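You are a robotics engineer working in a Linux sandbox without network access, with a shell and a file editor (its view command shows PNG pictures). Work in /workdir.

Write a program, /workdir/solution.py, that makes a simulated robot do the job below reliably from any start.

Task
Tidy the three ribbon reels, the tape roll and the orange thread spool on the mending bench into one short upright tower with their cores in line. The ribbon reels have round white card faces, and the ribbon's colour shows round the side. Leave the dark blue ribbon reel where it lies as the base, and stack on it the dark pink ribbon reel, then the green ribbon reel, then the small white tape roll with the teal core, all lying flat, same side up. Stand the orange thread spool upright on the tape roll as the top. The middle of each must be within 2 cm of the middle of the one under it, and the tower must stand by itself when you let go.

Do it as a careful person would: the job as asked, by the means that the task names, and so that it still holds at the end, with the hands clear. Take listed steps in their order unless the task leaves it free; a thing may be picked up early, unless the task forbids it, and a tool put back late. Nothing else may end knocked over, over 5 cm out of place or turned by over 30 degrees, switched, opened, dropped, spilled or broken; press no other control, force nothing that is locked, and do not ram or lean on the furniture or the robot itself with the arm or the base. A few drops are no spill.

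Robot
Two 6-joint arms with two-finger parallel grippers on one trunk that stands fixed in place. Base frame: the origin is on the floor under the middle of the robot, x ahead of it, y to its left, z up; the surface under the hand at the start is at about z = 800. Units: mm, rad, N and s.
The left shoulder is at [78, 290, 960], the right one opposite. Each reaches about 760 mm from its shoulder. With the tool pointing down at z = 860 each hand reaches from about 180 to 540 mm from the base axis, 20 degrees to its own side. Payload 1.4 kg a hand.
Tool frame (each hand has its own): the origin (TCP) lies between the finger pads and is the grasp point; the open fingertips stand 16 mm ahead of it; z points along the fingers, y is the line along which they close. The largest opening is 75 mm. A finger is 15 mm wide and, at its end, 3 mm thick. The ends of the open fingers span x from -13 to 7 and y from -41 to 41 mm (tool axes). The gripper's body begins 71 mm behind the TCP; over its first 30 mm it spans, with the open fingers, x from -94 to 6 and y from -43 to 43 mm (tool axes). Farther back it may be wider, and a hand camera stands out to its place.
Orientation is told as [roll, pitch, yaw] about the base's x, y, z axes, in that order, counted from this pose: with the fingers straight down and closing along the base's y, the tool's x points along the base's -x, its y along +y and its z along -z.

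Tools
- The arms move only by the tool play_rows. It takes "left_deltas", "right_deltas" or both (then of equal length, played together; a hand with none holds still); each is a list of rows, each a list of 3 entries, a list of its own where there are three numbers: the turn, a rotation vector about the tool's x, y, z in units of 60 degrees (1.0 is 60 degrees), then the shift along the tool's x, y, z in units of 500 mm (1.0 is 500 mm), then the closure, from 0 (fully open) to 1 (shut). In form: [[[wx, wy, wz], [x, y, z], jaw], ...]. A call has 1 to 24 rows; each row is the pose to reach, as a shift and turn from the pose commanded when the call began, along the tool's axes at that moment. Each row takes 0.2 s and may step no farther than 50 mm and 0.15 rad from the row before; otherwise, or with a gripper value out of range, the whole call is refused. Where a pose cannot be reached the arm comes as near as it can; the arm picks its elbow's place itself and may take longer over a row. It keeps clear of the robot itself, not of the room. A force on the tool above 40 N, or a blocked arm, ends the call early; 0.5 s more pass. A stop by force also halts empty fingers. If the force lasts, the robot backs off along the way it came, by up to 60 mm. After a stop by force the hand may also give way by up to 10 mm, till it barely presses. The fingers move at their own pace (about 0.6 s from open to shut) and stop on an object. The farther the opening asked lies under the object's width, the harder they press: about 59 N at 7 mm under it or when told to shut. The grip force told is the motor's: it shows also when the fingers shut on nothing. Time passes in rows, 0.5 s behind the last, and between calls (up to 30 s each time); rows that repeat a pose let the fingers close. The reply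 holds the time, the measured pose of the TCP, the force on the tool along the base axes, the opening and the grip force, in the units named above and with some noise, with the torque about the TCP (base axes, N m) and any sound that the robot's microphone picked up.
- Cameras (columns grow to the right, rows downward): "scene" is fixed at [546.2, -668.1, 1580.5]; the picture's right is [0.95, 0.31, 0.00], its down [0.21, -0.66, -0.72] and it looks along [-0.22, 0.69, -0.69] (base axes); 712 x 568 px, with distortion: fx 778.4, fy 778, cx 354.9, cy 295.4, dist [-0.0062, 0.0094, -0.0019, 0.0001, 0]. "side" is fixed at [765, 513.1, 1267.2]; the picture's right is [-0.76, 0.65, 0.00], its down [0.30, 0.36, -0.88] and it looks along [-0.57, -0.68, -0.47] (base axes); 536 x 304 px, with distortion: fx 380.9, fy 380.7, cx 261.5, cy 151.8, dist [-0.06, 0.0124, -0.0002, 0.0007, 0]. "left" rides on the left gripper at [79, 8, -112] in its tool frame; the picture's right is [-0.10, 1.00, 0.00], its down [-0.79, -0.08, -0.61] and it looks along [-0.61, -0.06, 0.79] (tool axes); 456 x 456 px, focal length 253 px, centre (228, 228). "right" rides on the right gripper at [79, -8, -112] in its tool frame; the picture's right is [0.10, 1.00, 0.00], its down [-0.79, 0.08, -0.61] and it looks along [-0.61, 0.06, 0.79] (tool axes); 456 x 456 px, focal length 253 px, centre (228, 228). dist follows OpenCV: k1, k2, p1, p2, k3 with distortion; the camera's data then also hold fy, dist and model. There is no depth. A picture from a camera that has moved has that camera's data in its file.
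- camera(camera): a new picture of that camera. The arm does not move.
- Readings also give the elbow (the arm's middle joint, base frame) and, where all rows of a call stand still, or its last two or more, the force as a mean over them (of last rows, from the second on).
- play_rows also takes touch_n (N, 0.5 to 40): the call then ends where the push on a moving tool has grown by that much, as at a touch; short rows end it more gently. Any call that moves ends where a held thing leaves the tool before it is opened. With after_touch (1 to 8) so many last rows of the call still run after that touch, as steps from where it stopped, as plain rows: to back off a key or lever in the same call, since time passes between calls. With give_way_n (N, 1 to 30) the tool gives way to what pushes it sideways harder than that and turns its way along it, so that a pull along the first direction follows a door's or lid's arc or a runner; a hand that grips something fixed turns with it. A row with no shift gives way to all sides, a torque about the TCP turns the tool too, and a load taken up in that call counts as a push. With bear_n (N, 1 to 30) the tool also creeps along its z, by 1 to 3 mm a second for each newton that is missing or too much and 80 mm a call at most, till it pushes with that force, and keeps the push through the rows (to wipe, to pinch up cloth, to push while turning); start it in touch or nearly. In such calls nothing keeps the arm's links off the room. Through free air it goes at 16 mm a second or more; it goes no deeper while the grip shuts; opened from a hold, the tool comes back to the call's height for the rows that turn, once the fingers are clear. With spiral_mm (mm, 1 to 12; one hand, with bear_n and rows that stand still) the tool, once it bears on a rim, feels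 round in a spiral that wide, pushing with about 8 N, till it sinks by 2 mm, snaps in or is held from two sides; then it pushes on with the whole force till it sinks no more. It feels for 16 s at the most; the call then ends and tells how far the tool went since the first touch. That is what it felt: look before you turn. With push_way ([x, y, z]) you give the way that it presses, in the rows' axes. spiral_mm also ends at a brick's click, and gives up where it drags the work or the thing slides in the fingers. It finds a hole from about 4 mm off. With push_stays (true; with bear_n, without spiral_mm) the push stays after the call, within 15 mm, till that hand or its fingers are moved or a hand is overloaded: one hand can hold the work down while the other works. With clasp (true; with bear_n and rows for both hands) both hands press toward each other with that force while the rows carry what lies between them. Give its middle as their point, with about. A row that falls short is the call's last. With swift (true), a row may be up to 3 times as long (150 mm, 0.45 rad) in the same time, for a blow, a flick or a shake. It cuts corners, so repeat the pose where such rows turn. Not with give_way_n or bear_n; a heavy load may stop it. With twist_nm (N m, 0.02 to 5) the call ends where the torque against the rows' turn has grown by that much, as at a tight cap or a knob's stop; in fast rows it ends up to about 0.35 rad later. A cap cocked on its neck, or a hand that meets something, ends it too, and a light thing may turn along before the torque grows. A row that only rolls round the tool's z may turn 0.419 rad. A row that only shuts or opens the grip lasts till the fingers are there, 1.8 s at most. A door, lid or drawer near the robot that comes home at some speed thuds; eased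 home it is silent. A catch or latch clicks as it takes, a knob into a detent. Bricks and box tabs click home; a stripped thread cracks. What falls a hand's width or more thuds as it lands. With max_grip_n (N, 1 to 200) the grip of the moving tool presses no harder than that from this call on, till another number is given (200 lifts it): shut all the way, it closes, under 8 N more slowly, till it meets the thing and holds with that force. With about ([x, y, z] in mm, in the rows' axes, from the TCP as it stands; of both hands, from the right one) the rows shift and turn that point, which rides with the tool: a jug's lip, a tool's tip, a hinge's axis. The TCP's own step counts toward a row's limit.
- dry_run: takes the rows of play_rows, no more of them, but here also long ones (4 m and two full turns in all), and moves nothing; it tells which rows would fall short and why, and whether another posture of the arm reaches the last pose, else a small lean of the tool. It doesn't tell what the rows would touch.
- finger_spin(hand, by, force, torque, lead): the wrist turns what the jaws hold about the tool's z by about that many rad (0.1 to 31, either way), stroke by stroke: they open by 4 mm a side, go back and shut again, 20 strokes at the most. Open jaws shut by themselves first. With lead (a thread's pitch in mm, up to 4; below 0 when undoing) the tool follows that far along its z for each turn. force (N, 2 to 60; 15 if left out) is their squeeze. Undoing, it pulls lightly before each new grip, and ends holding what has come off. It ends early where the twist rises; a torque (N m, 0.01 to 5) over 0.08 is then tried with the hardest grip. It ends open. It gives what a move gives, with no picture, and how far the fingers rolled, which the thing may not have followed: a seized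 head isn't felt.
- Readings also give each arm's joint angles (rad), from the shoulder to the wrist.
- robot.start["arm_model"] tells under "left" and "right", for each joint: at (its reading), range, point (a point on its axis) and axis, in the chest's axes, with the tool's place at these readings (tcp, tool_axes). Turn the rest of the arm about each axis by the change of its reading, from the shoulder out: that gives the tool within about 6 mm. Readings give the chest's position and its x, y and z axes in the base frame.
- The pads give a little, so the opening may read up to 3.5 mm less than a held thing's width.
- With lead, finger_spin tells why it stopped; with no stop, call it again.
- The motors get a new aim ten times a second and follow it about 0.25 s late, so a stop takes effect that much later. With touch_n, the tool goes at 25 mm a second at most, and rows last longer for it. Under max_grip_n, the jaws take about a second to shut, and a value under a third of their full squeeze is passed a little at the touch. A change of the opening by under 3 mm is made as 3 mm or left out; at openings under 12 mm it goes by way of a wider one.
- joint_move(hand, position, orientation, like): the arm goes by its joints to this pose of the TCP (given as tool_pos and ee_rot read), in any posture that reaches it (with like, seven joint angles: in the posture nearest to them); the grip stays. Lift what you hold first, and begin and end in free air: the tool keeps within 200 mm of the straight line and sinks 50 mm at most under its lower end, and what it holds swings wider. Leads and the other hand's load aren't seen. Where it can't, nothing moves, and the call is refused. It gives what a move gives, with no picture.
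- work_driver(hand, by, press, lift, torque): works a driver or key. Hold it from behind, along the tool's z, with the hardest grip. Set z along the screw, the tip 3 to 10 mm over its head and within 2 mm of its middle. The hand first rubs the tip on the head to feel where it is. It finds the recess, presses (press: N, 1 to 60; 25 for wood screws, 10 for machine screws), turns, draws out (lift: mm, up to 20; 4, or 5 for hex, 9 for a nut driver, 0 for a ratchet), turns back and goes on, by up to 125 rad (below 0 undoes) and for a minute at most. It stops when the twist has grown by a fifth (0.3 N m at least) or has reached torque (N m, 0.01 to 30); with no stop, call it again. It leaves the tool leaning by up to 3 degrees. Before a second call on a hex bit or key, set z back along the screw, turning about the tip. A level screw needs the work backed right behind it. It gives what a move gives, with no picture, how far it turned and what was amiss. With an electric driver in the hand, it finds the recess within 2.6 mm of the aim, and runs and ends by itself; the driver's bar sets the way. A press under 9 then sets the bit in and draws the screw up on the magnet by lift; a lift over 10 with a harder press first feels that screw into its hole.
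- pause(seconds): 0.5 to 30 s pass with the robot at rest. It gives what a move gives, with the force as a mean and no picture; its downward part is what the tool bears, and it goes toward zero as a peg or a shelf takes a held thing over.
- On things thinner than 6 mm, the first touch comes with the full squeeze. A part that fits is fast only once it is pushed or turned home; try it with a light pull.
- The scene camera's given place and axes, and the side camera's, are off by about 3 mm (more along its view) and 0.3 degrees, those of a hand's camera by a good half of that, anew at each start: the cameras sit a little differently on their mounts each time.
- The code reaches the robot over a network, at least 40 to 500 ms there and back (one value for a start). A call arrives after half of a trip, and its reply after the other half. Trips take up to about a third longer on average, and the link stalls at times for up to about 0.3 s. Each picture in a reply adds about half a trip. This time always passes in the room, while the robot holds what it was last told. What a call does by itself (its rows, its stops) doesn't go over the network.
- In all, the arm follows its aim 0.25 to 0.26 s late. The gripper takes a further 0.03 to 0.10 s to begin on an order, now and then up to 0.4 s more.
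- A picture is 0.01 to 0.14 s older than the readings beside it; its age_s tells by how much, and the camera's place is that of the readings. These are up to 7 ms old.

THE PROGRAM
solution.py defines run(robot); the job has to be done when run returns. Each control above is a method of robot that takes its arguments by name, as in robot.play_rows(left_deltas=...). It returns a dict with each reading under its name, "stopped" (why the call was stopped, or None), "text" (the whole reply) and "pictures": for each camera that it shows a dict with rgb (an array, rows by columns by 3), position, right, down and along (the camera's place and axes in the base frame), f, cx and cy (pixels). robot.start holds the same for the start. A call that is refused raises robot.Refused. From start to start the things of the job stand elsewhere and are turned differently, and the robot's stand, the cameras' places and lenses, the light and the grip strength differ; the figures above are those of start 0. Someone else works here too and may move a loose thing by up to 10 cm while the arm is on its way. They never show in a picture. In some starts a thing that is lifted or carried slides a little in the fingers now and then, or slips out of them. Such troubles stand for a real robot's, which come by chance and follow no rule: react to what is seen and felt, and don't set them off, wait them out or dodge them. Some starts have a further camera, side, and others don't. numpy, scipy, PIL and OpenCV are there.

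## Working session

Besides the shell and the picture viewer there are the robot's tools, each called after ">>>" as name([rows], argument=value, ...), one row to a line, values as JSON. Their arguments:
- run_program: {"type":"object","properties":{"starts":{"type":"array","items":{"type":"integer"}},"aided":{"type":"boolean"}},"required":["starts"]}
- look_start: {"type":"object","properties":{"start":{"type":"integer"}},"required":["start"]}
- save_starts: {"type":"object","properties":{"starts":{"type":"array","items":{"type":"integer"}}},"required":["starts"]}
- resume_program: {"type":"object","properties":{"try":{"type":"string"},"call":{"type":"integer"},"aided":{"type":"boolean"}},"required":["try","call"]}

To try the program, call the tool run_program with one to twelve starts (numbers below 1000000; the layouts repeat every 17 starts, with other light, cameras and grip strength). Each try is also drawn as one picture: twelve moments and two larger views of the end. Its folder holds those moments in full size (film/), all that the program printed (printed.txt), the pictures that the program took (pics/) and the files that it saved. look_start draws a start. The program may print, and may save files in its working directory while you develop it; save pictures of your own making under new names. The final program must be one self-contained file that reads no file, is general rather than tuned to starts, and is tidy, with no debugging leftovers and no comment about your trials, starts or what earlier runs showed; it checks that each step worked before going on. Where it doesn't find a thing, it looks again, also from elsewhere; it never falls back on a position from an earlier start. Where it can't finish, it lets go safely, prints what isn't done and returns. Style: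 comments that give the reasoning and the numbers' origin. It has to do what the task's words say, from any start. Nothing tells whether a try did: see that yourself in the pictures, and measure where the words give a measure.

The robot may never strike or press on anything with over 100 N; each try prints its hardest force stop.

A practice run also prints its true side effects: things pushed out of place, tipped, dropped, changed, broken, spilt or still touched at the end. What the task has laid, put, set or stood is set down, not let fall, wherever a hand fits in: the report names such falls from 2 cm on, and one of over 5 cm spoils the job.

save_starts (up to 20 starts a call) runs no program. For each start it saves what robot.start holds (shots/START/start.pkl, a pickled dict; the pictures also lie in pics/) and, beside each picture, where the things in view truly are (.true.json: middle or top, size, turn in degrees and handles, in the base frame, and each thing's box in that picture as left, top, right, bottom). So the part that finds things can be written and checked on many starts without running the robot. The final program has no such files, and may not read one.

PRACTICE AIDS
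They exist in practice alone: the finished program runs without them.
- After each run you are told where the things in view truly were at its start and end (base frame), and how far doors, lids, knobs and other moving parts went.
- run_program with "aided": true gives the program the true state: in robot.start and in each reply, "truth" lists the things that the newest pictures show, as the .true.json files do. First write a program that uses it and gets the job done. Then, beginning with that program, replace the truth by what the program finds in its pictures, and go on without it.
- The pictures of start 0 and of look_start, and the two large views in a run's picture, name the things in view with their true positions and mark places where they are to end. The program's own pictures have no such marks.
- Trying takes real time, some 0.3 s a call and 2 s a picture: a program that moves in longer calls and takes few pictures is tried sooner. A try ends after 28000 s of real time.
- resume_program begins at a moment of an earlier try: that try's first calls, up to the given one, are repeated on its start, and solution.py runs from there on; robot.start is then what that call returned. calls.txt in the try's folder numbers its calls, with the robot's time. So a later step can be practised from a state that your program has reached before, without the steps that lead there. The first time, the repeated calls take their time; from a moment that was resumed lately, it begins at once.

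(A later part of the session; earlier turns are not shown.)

View /workdir/viz/scenes0.png

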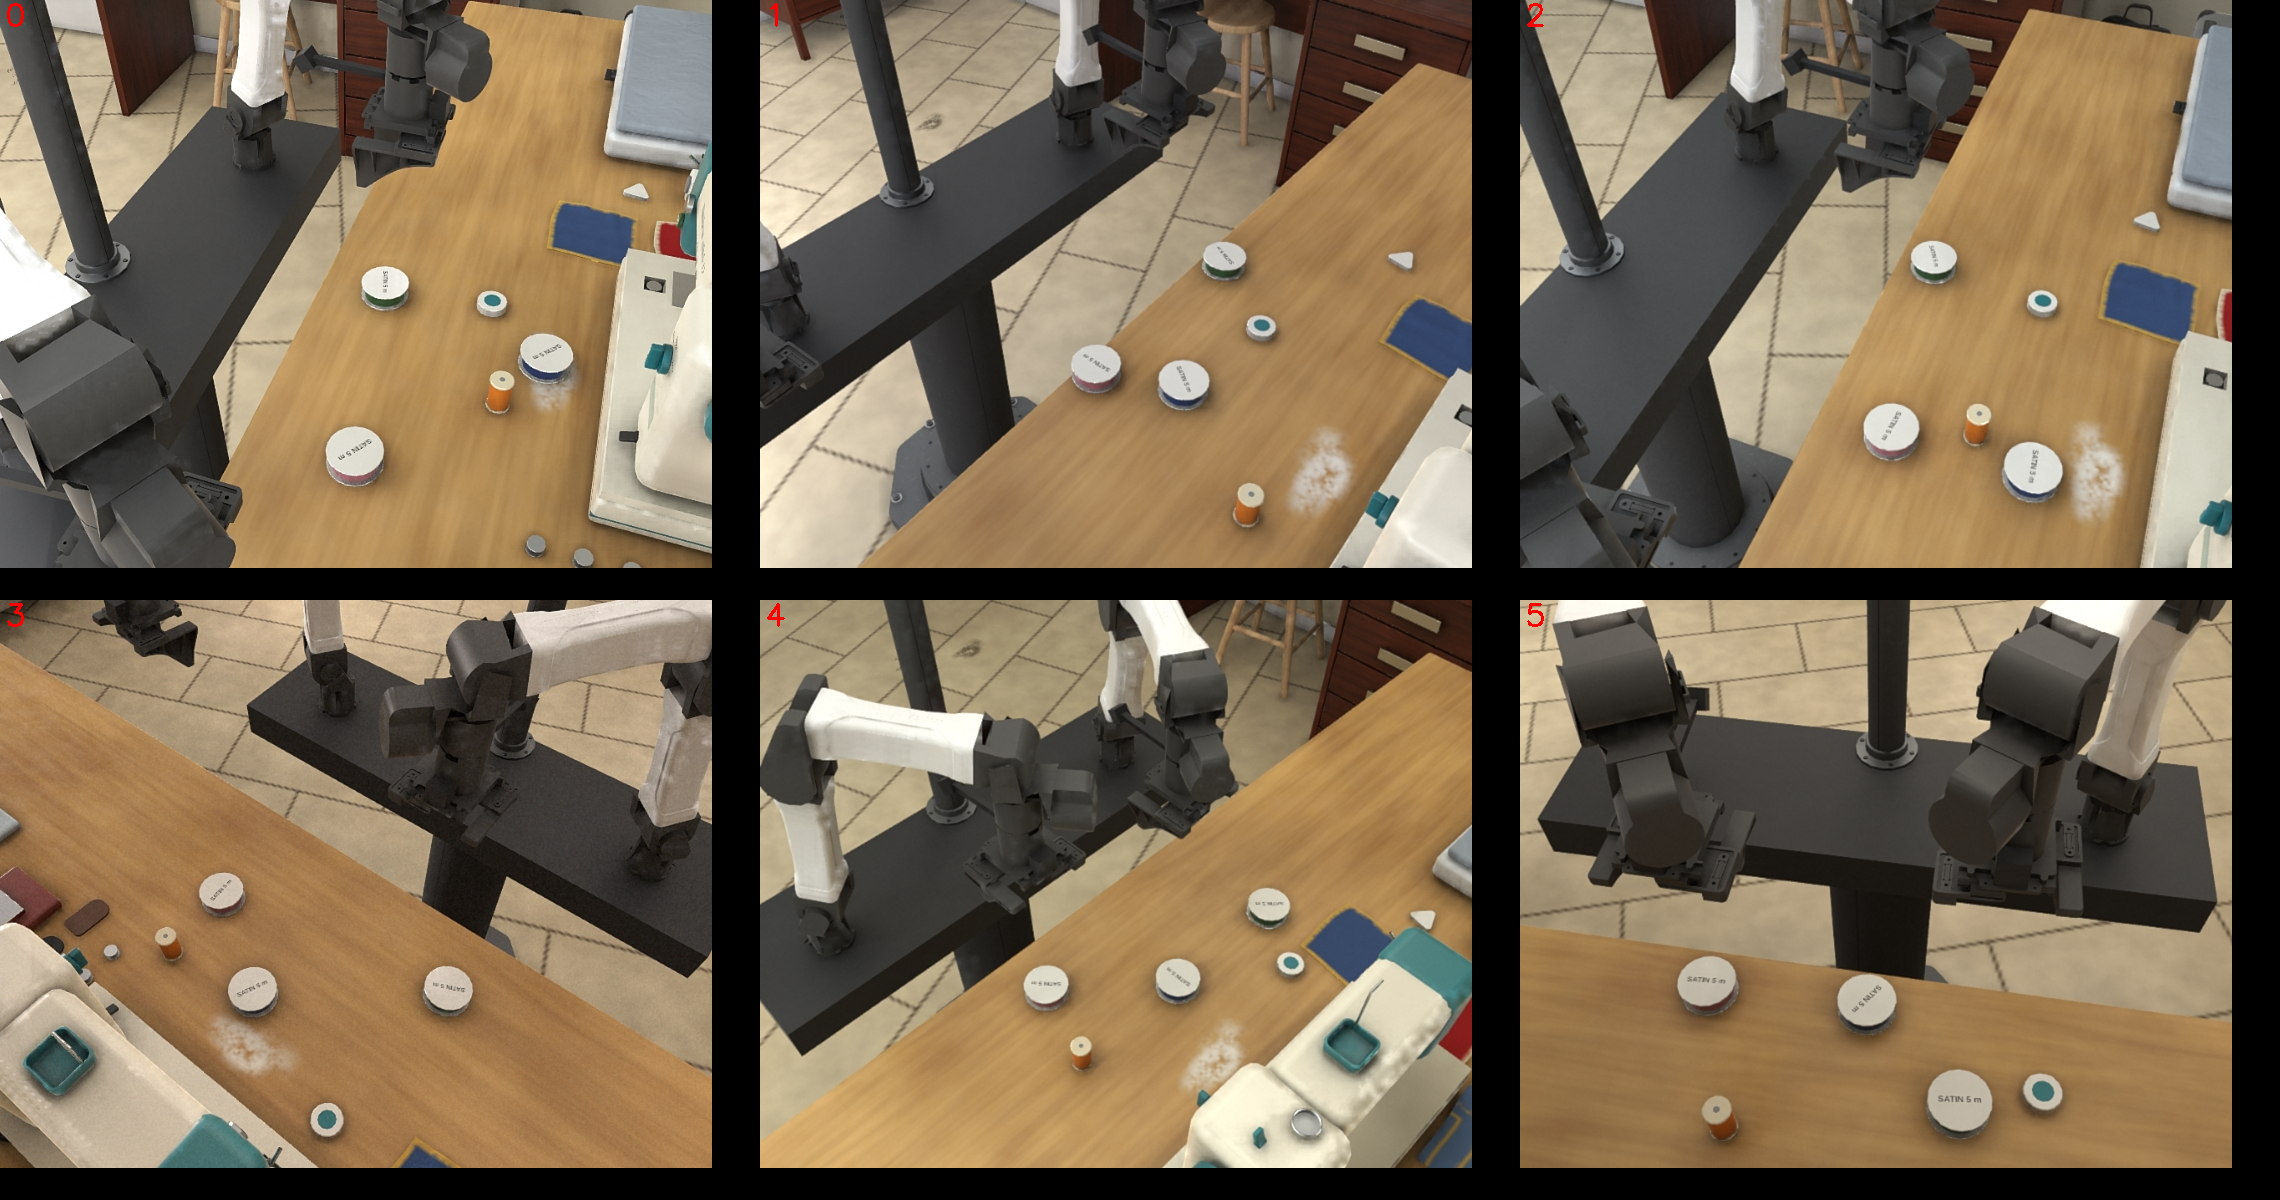

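View /workdir/viz/scenes1.png

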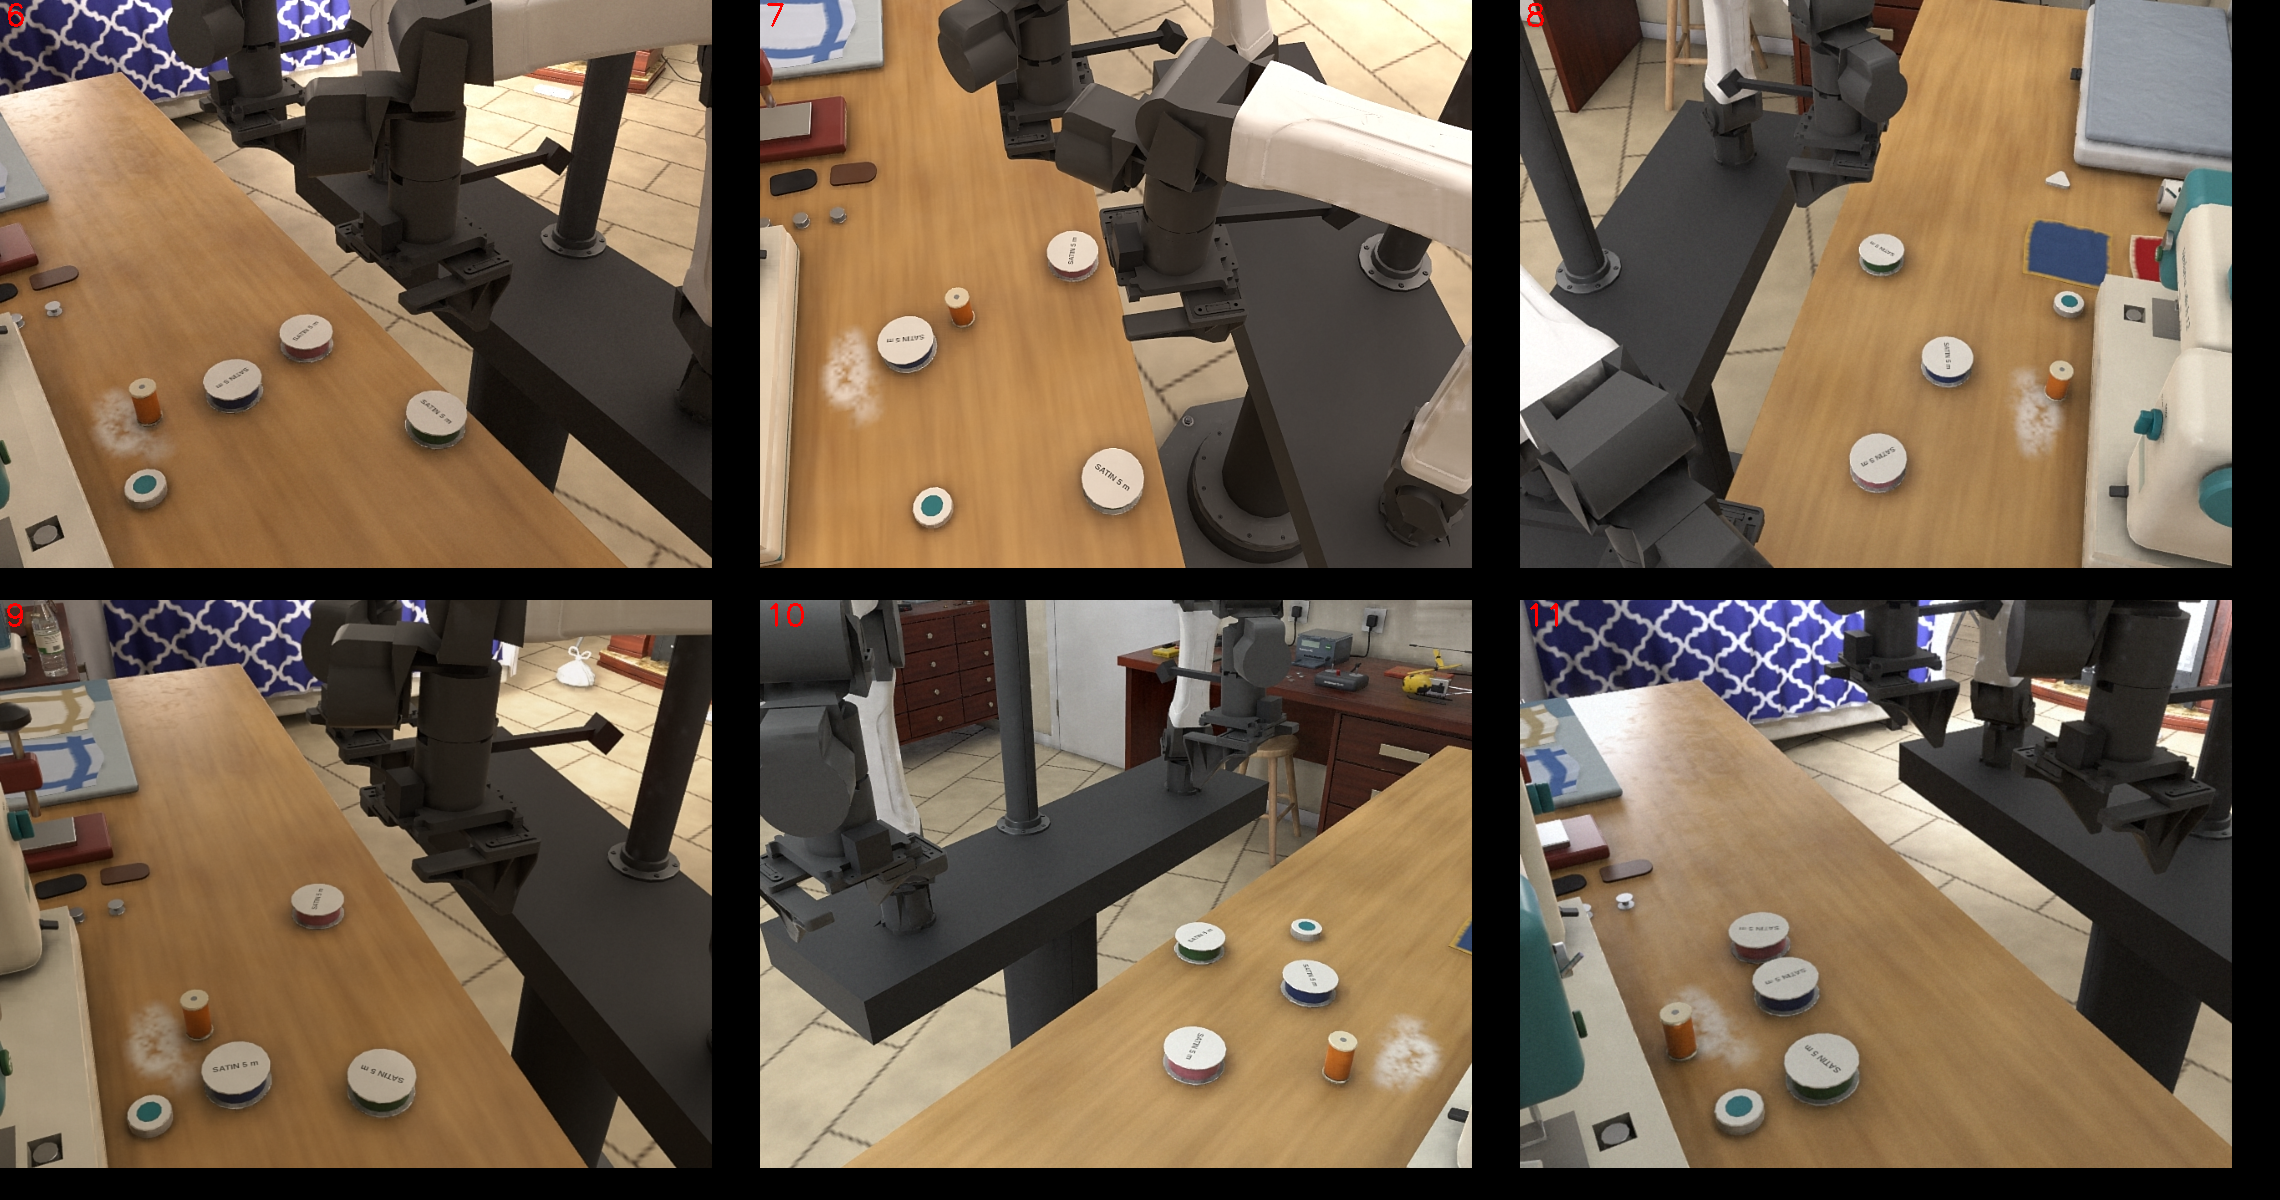

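View /workdir/viz/scenes2.png

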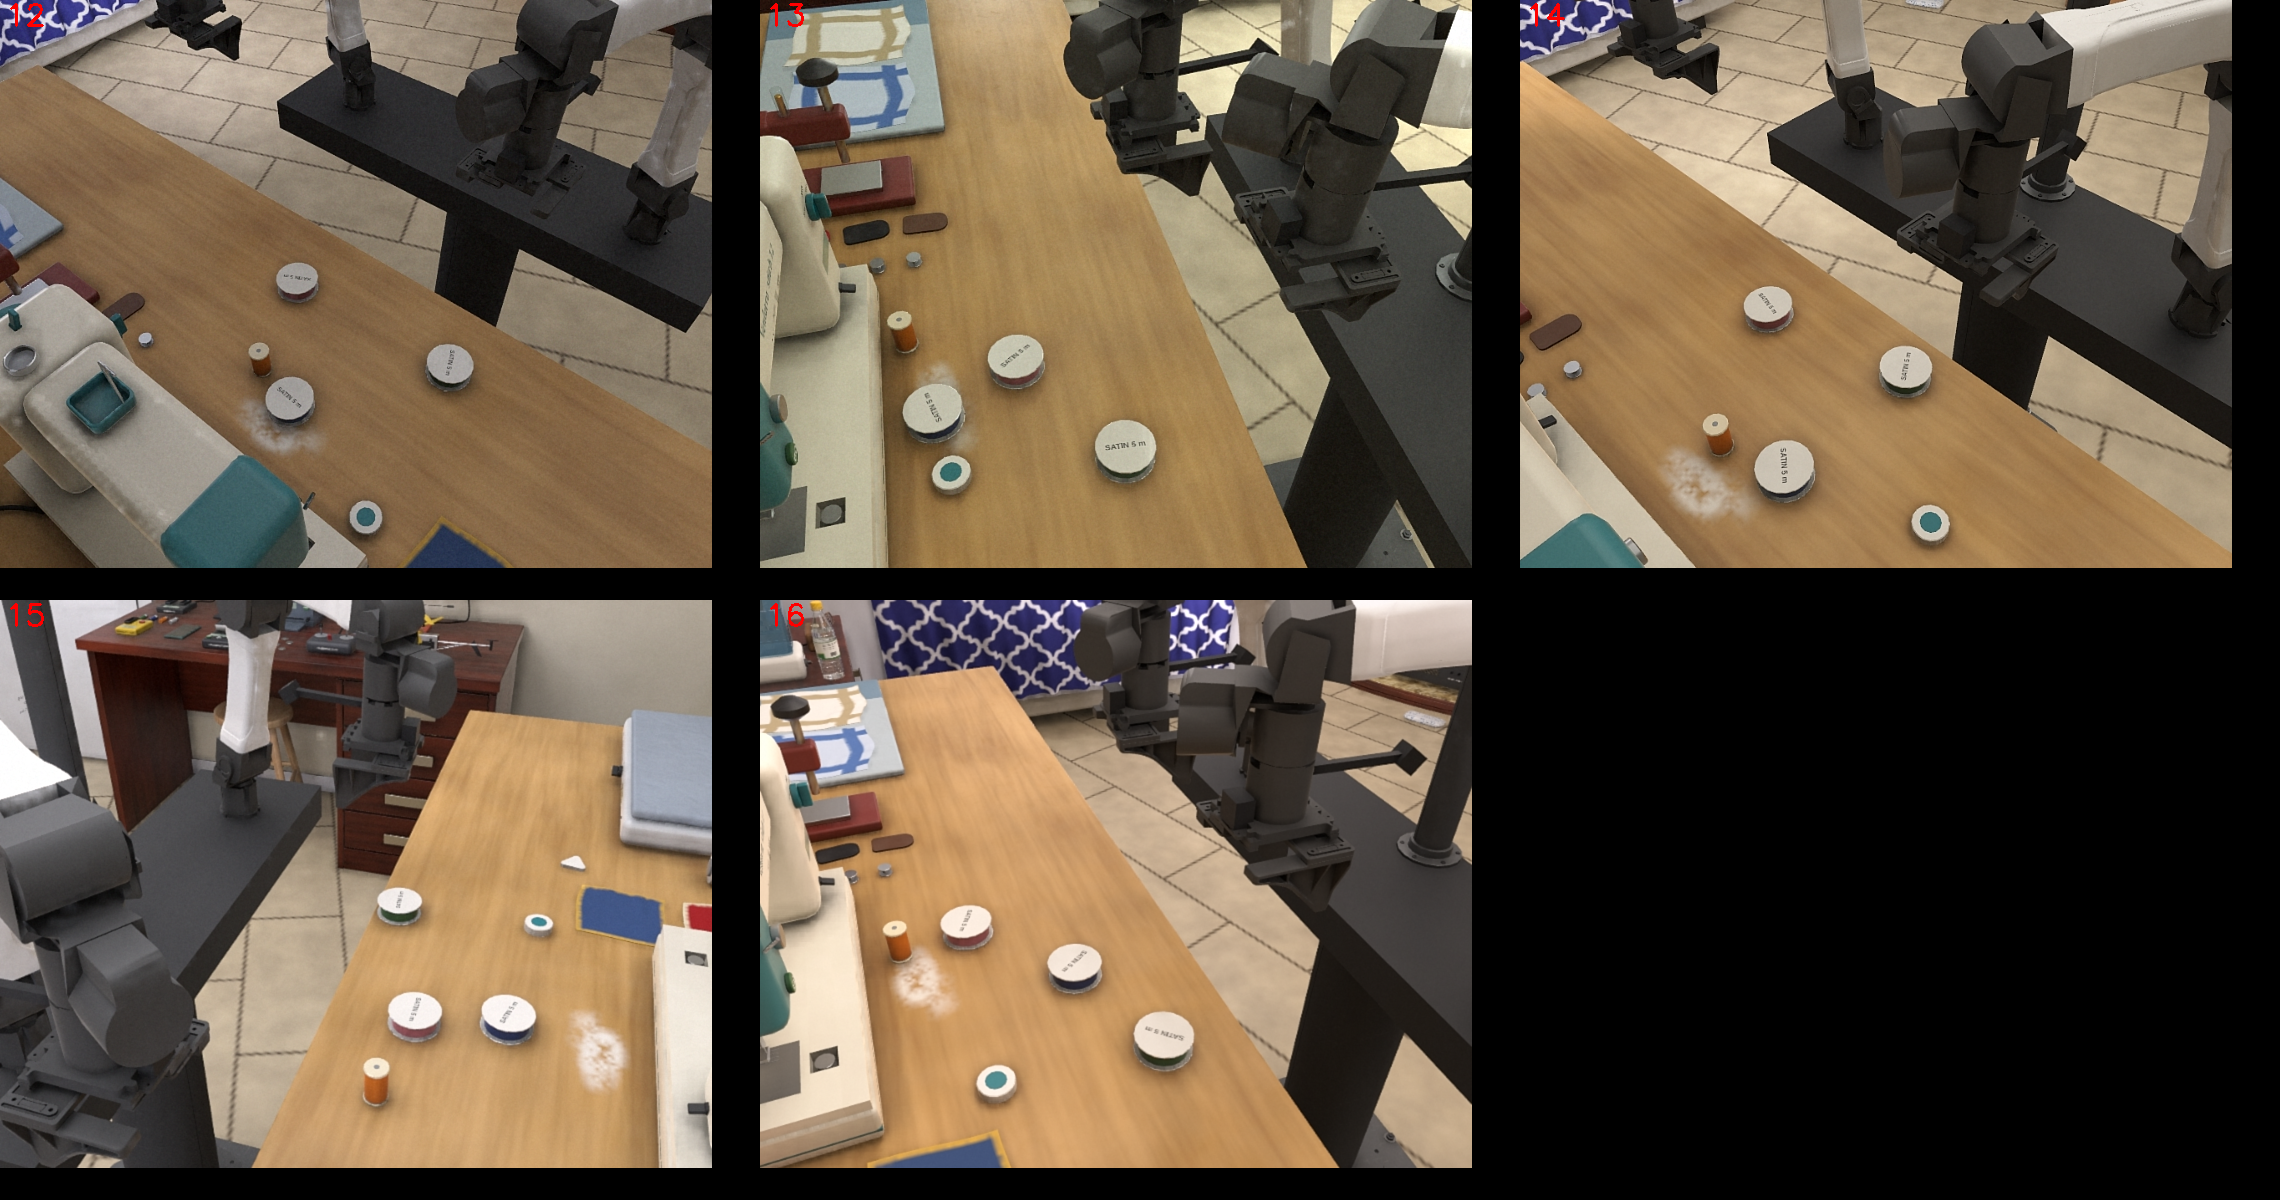

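```bash
cd /workdir; python3 -c "
import pickle,cv2,numpy as np,json
rows=[]
for s in [0,5,7,10,11,12]:
    st=pickle.load(open(f'shots/{s}/start.pkl','rb'))
    im=st['pictures']['scene']['rgb'][:,:,::-1]
    r=[]
    for t in json.load(open(f'shots/{s}/pics/000_scene.true.json'))['things'][:5]:
        b=t['box']; cx,cy=(b[0]+b[2])//2,(b[1]+b[3])//2
        c=cv2.getRectSubPix(np.ascontiguousarray(im),(90,90),(cx,cy))
        r.append(cv2.resize(c,None,fx=3,fy=3,interpolation=cv2.INTER_CUBIC))
    rows.append(np.hstack(r))
cv2.imwrite('viz/zoom.png',np.vstack(rows))
ims=[]
for s in [5,6,7,11]:
    st=pickle.load(open(f'shots/{s}/start.pkl','rb'))
    ims.append(np.vstack([st['pictures'][c]['rgb'][:,:,::-1] for c in ('left','right')]))
cv2.imwrite('viz/hands.png',np.hstack(ims))
"
```

```text
(no output)
```

View /workdir/viz/zoom.png

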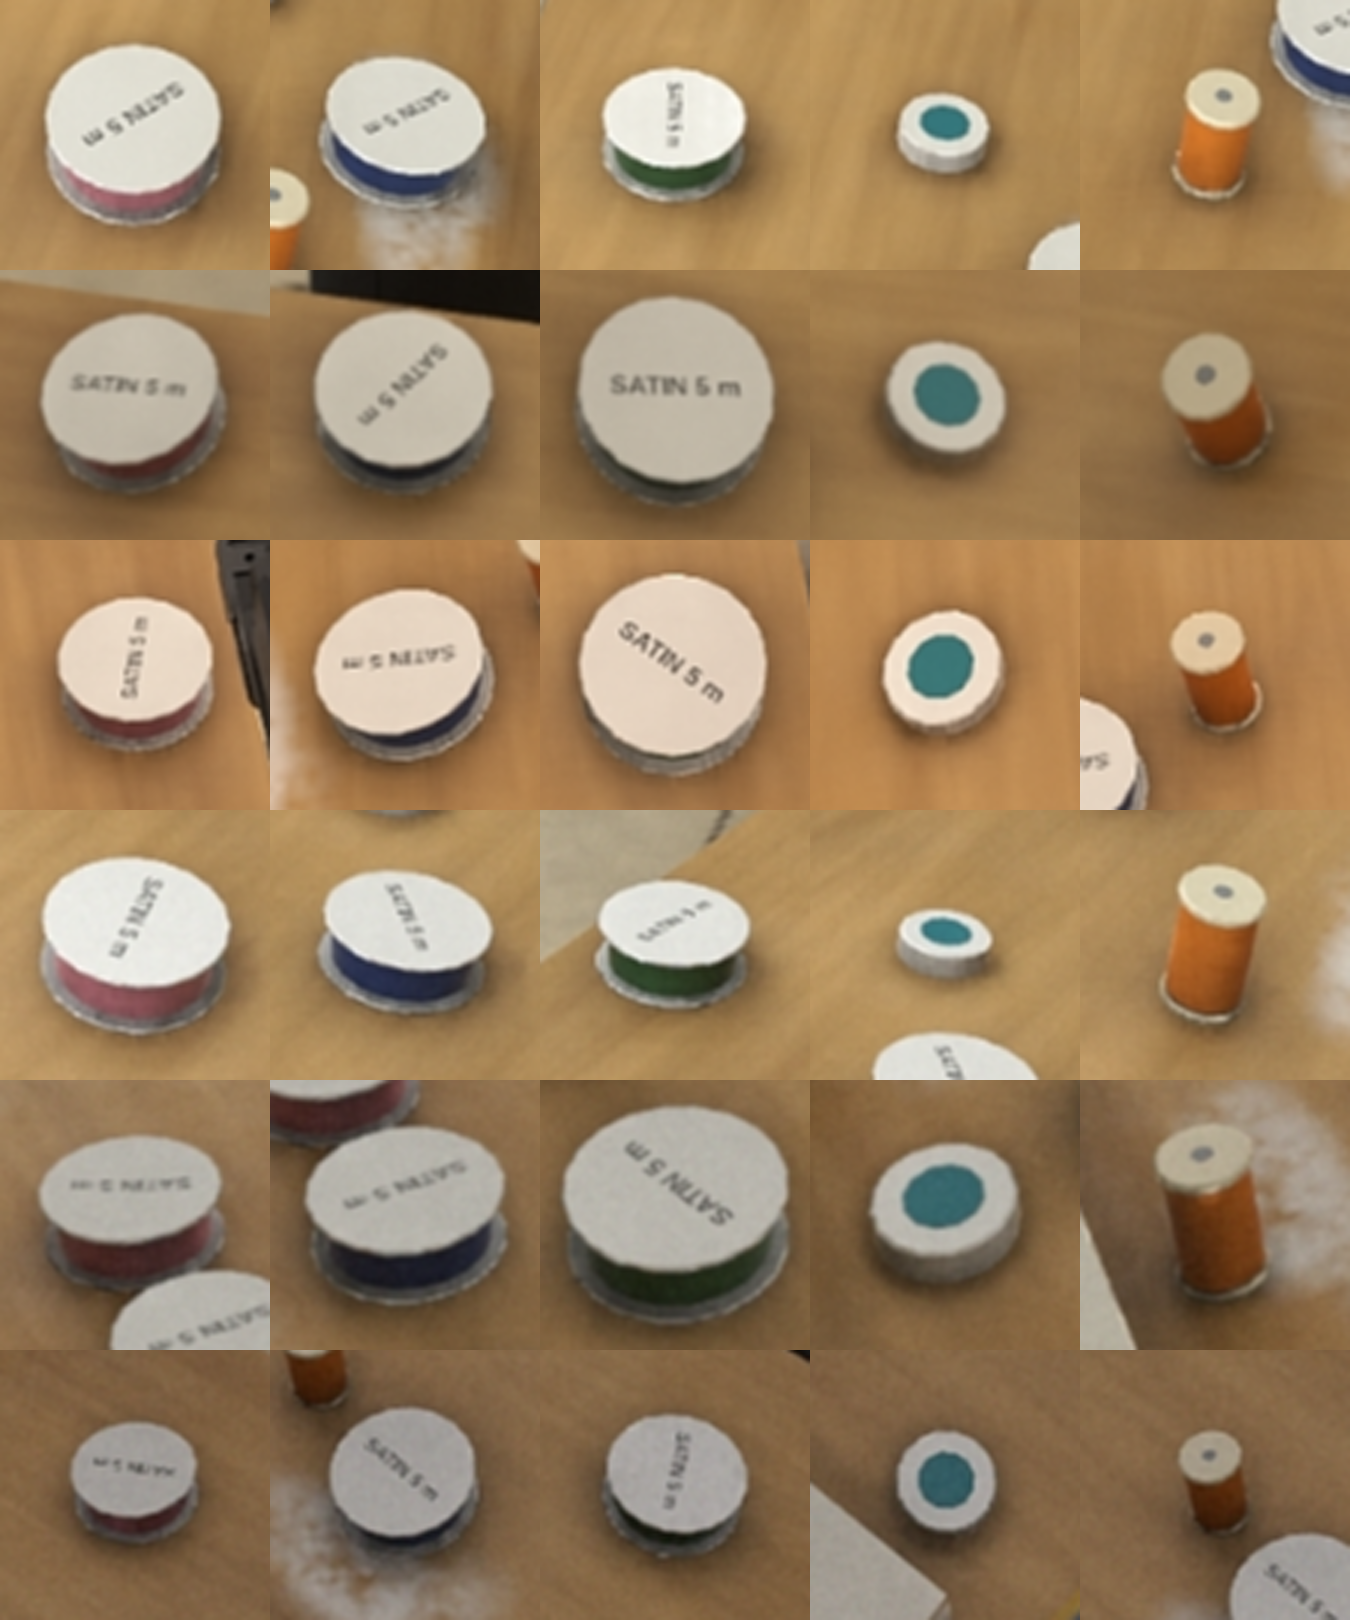

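View /workdir/viz/hands.png

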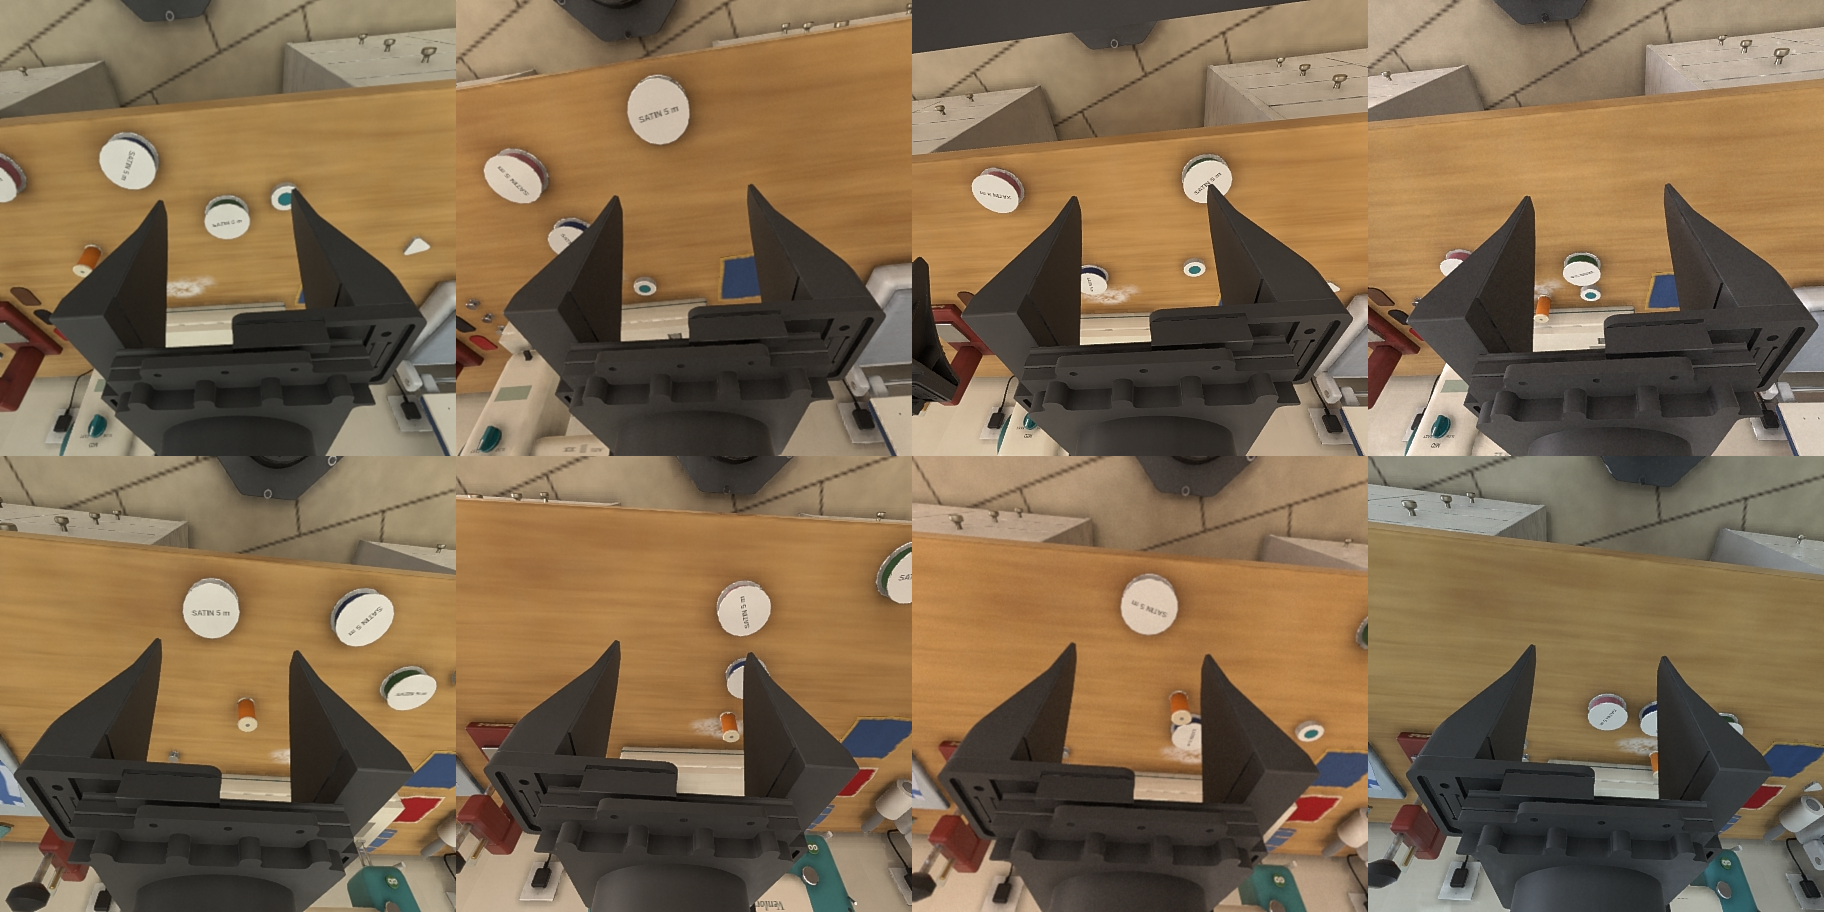

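```bash
cd /workdir; cat > kin.py <<'E'
import numpy as np
from scipy.spatial.transform import Rotation as Rot
from scipy.optimize import least_squares
R0=np.diag([-1.,1,-1])
def rotv(v): return Rot.from_rotvec(v).as_matrix()
def rpy2R(r): return Rot.from_euler('xyz',r).as_matrix()@R0
def R2rpy(R): return Rot.from_matrix(R@R0.T).as_euler('xyz')
def tool_R(yaw,tilt): return rotv([0,0,yaw])@rotv([0,-tilt,0])@R0
class Arm:
    def __init__(s,st,h):
        m=st['arm_model'][h]
        s.at=np.array(m['at']); s.rng=np.array(m['range']); s.pt=np.array(m['point']); s.ax=np.array(m['axis'])
        s.tcp=np.array(m['tcp']); s.Rt=np.array(m['tool_axes']).T
        s.c=np.array(st['chest position']); s.Rc=np.array(st['chest axes']).T
    def fk(s,q,pts=False):
        R=np.eye(3); t=np.zeros(3); P=[];A=[]
        for i in range(7):
            P.append(R@s.pt[i]+t); A.append(R@s.ax[i])
            if i==2: continue
            Ri=rotv(s.ax[i]/np.linalg.norm(s.ax[i])*(q[i]-s.at[i]))
            t=t+R@(s.pt[i]-Ri@s.pt[i]); R=R@Ri
        p=s.c+s.Rc@(R@s.tcp+t); Rr=s.Rc@R@s.Rt
        if pts: return p,Rr,s.c+np.array(P)@s.Rc.T,np.array(A)@s.Rc.T
        return p,Rr
    def ik(s,p,R,q0=None):
        idx=[0,1,3,4,5,6]
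        q0=s.at if q0 is None else q0
        def f(x):
            q=np.zeros(7); q[idx]=x
            pp,RR=s.fk(q)
            return np.r_[pp-p,200*Rot.from_matrix(RR@R.T).as_rotvec()]
        r=least_squares(f,np.clip(q0[idx],s.rng[idx,0]+1e-3,s.rng[idx,1]-1e-3),bounds=(s.rng[idx,0],s.rng[idx,1]))
        q=np.zeros(7); q[idx]=r.x
        return q,np.linalg.norm(r.fun)
E
cat > reach.py <<'E'
import pickle,json,numpy as np
from kin import *
np.set_printoptions(precision=2,suppress=True,linewidth=200)
st=pickle.load(open('shots/0/start.pkl','rb'))
A=Arm(st,'left')
print(A.fk(np.array(st['left_joint angles'])), rpy2R(st['left_ee_rot']))
for z in (812,840,900):
  for tilt in (0,10,20,30,35,40,45,50,60):
    lo=None
    for r in range(400,760,5):
        q,e=A.ik(np.array([60+r,300,z]),tool_R(0,np.radians(tilt)))
        if e<0.5: lo=(r,q)
    print(z,tilt,lo)
for s in range(17):
    T=json.load(open(f'shots/{s}/pics/000_scene.true.json'))['things'][:5]
    print(s,[(n,int(np.hypot(t['centre'][0]-60,t['centre'][1]-300)),int(np.hypot(t['centre'][0]-60,t['centre'][1]+300))) for n,t in zip(['pink','blue','green','tape','spool'],T)], [t['name'][:6] for t in T])
E
python3 reach.py
```

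```text
(array([ 300.43,  144.68, 1006.58]), array([[-1.  ,  0.  ,  0.  ],
       [ 0.  ,  1.  , -0.01],
       [-0.  , -0.01, -1.  ]])) [[-1.    0.    0.  ]
 [ 0.    1.   -0.01]
 [-0.   -0.01 -1.  ]]
812 0 (480, array([0.  , 1.27, 0.  , 0.48, 1.39, 1.57, 0.  ]))
812 10 (525, array([0.  , 1.34, 0.  , 0.33, 1.3 , 1.57, 0.  ]))
812 20 (565, array([0.  , 1.27, 0.  , 0.48, 1.04, 1.57, 0.  ]))
812 30 (610, array([0.  , 1.33, 0.  , 0.4 , 0.88, 1.57, 0.  ]))
812 35 (630, array([0.  , 1.33, 0.  , 0.44, 0.76, 1.57, 0.  ]))
812 40 (650, array([0.  , 1.34, 0.  , 0.45, 0.65, 1.57, 0.  ]))
812 45 (670, array([0.  , 1.37, 0.  , 0.43, 0.55, 1.57, 0.  ]))
812 50 (690, array([0.  , 1.45, 0.  , 0.33, 0.49, 1.57, 0.  ]))
812 60 (720, array([0.  , 1.46, 0.  , 0.43, 0.21, 1.57, 0.  ]))
840 0 (475, array([0.  , 1.23, 0.  , 0.45, 1.46, 1.57, 0.  ]))
840 10 (520, array([0.  , 1.33, 0.  , 0.24, 1.4 , 1.57, 0.  ]))
840 20 (560, array([0.  , 1.23, 0.  , 0.44, 1.12, 1.57, 0.  ]))
840 30 (605, array([0.  , 1.28, 0.  , 0.39, 0.95, 1.57, 0.  ]))
840 35 (625, array([0.  , 1.27, 0.  , 0.45, 0.81, 1.57, 0.  ]))
840 40 (645, array([0.  , 1.27, 0.  , 0.48, 0.69, 1.57, 0.  ]))
840 45 (665, array([0.  , 1.3 , 0.  , 0.48, 0.58, 1.57, 0.  ]))
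840 50 (685, array([0.  , 1.34, 0.  , 0.44, 0.49, 1.57, 0.  ]))
840 60 (720, array([0.  , 1.44, 0.  , 0.36, 0.3 , 1.57, 0.  ]))
900 0 (450, array([0.  , 1.02, 0.  , 0.62, 1.5 , 1.57, 0.  ]))
900 10 (500, array([0.  , 1.16, 0.  , 0.33, 1.48, 1.57, 0.  ]))
900 20 (545, array([0.  , 1.21, 0.  , 0.24, 1.34, 1.57, 0.  ]))
900 30 (590, array([0.  , 1.24, 0.  , 0.24, 1.14, 1.57, 0.  ]))
900 35 (610, array([0.  , 1.17, 0.  , 0.41, 0.96, 1.57, 0.  ]))
900 40 (630, array([0.  , 1.15, 0.  , 0.48, 0.81, 1.57, 0.  ]))
900 45 (655, array([0.  , 1.26, 0.  , 0.32, 0.78, 1.57, 0.  ]))
900 50 (675, array([0.  , 1.26, 0.  , 0.35, 0.65, 1.57, 0.  ]))
900 60 (710, array([0.  , 1.27, 0.  , 0.45, 0.37, 1.57, 0.  ]))
0 [('pink', 564, 349), ('blue', 566, 624), ('green', 328, 502), ('tape', 454, 613), ('spool', 570, 539)] ['ribbon', 'ribbon', 'ribbon', 'surgic', 'thread']
1 [('pink', 507, 430), ('blue', 558, 550), ('green', 375, 652), ('tape', 511, 667), ('spool', 754, 659)] ['ribbon', 'ribbon', 'ribbon', 'surgic', 'thread']
2 [('pink', 546, 431), ('blue', 674, 592), ('green', 347, 606), ('tape', 516, 700), ('spool', 594, 534)] ['ribbon', 'ribbon', 'ribbon', 'surgic', 'thread']
3 [('pink', 651, 429), ('blue', 619, 570), ('green', 368, 580), ('tape', 606, 734), ('spool', 725, 545)] ['ribbon', 'ribbon', 'ribbon', 'surgic', 'thread']
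4 [('pink', 486, 332), ('blue', 471, 528), ('green', 405, 688), ('tape', 507, 704), ('spool', 594, 423)] ['ribbon', 'ribbon', 'ribbon', 'surgic', 'thread']
5 [('pink', 534, 323), ('blue', 385, 439), ('green', 412, 594), ('tape', 362, 647), ('spool', 590, 494)] ['ribbon', 'ribbon', 'ribbon', 'surgic', 'thread']
6 [('pink', 463, 366), ('blue', 521, 475), ('green', 283, 488), ('tape', 591, 636), ('spool', 608, 554)] ['ribbon', 'ribbon', 'ribbon', 'surgic', 'thread']
7 [('pink', 506, 332), ('blue', 599, 571), ('green', 307, 570), ('tape', 498, 683), ('spool', 562, 495)] ['ribbon', 'ribbon', 'ribbon', 'surgic', 'thread']
8 [('pink', 589, 367), ('blue', 505, 496), ('green', 300, 545), ('tape', 575, 706), ('spool', 631, 614)] ['ribbon', 'ribbon', 'ribbon', 'surgic', 'thread']
9 [('pink', 508, 349), ('blue', 490, 622), ('green', 345, 581), ('tape', 568, 701), ('spool', 545, 588)] ['ribbon', 'ribbon', 'ribbon', 'surgic', 'thread']
10 [('pink', 656, 408), ('blue', 539, 515), ('green', 437, 383), ('tape', 422, 539), ('spool', 683, 553)] ['ribbon', 'ribbon', 'ribbon', 'surgic', 'thread']
11 [('pink', 622, 514), ('blue', 573, 562), ('green', 532, 647), ('tape', 608, 716), ('spool', 664, 681)] ['ribbon', 'ribbon', 'ribbon', 'surgic', 'thread']
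12 [('pink', 576, 458), ('blue', 640, 674), ('green', 414, 624), ('tape', 650, 829), ('spool', 657, 623)] ['ribbon', 'ribbon', 'ribbon', 'surgic', 'thread']
13 [('pink', 586, 542), ('blue', 648, 659), ('green', 421, 559), ('tape', 605, 692), ('spool', 732, 637)] ['ribbon', 'ribbon', 'ribbon', 'surgic', 'thread']
14 [('pink', 569, 377), ('blue', 555, 612), ('green', 381, 467), ('tape', 439, 673), ('spool', 620, 591)] ['ribbon', 'ribbon', 'ribbon', 'surgic', 'thread']
15 [('pink', 542, 457), ('blue', 614, 571), ('green', 347, 561), ('tape', 541, 714), ('spool', 631, 393)] ['ribbon', 'ribbon', 'ribbon', 'surgic', 'thread']
16 [('pink', 693, 577), ('blue', 528, 533), ('green', 408, 591), ('tape', 592, 720), ('spool', 760, 668)] ['ribbon', 'ribbon', 'ribbon', 'surgic', 'thread']
```

```bash
cd /workdir; cat > exp1.py <<'E'
import pickle,time
def run(robot):
    log=[('start',None,robot.start)]
    def call(name,**k):
        try: r=getattr(robot,name)(**k)
        except robot.Refused as e:
            print('REFUSED',name,k,e); return None
        log.append((name,k,r)); return r
    print([a for a in dir(robot) if not a.startswith('_')])
    print(robot.start.get('truth'))
    h='left'
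    def jm(p,yaw,tilt):
        R=tool_R(np.radians(yaw),np.radians(tilt))
        r=call('joint_move',hand=h,position=list(map(float,p)),orientation=list(map(float,R2rpy(R))))
        if r: print('JM',p,np.round(R2rpy(R),3),'->',r[h+'_tool_pos'],r[h+'_ee_rot'],r['time_s'],list(r['pictures']) if 'pictures' in r else None, r[h+'_ft_force'])
        return R
    R=jm([335,121,900],-33,20)
    print(log[-1][2]['text'])
    r=call('camera',camera='left'); print(r['text'], r.keys())
    def rows(d,n=3,**k):
        dl=R.T@np.array(d,float)/500
        r=call('play_rows',left_deltas=[[[0,0,0],list(map(float,dl*(i+1)/n)),0] for i in range(n)],**k)
        print('rows',d,'->',r[h+'_tool_pos'],r[h+'_ee_rot'],r['time_s'],list(r['pictures']),r[h+'_ft_force'],r['stopped'])
        return r
    r=rows([0,0,-20]); print(r['text']); print(r.keys())
    r=call('pause',seconds=1); print(r[h+'_tool_pos'])
    for d in ([0,0,-20],[0,2,0],[0,2,0],[0,2,0],[0,-2,0],[0,-2,0],[0,-2,0],[0,-2,0],[0,0,2],[0,0,2],[0,0,2],[0,0,10]):
        rows(d,2)
    r=call('dry_run',left_deltas=[[[0,0,0],[0,0,0.1],0],[[0,0,0],[-1,0,0.1],0]]); print(r)
    R=jm([450,100,920],-27,40)
    call('camera',camera='left')
    R=jm([560,60,900],-25,45)
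    call('camera',camera='left')
    call('camera',camera='scene')
    pickle.dump(log,open('log.pkl','wb'))
E
cat kin.py exp1.py > solution.py
```

```text
(no output)
```

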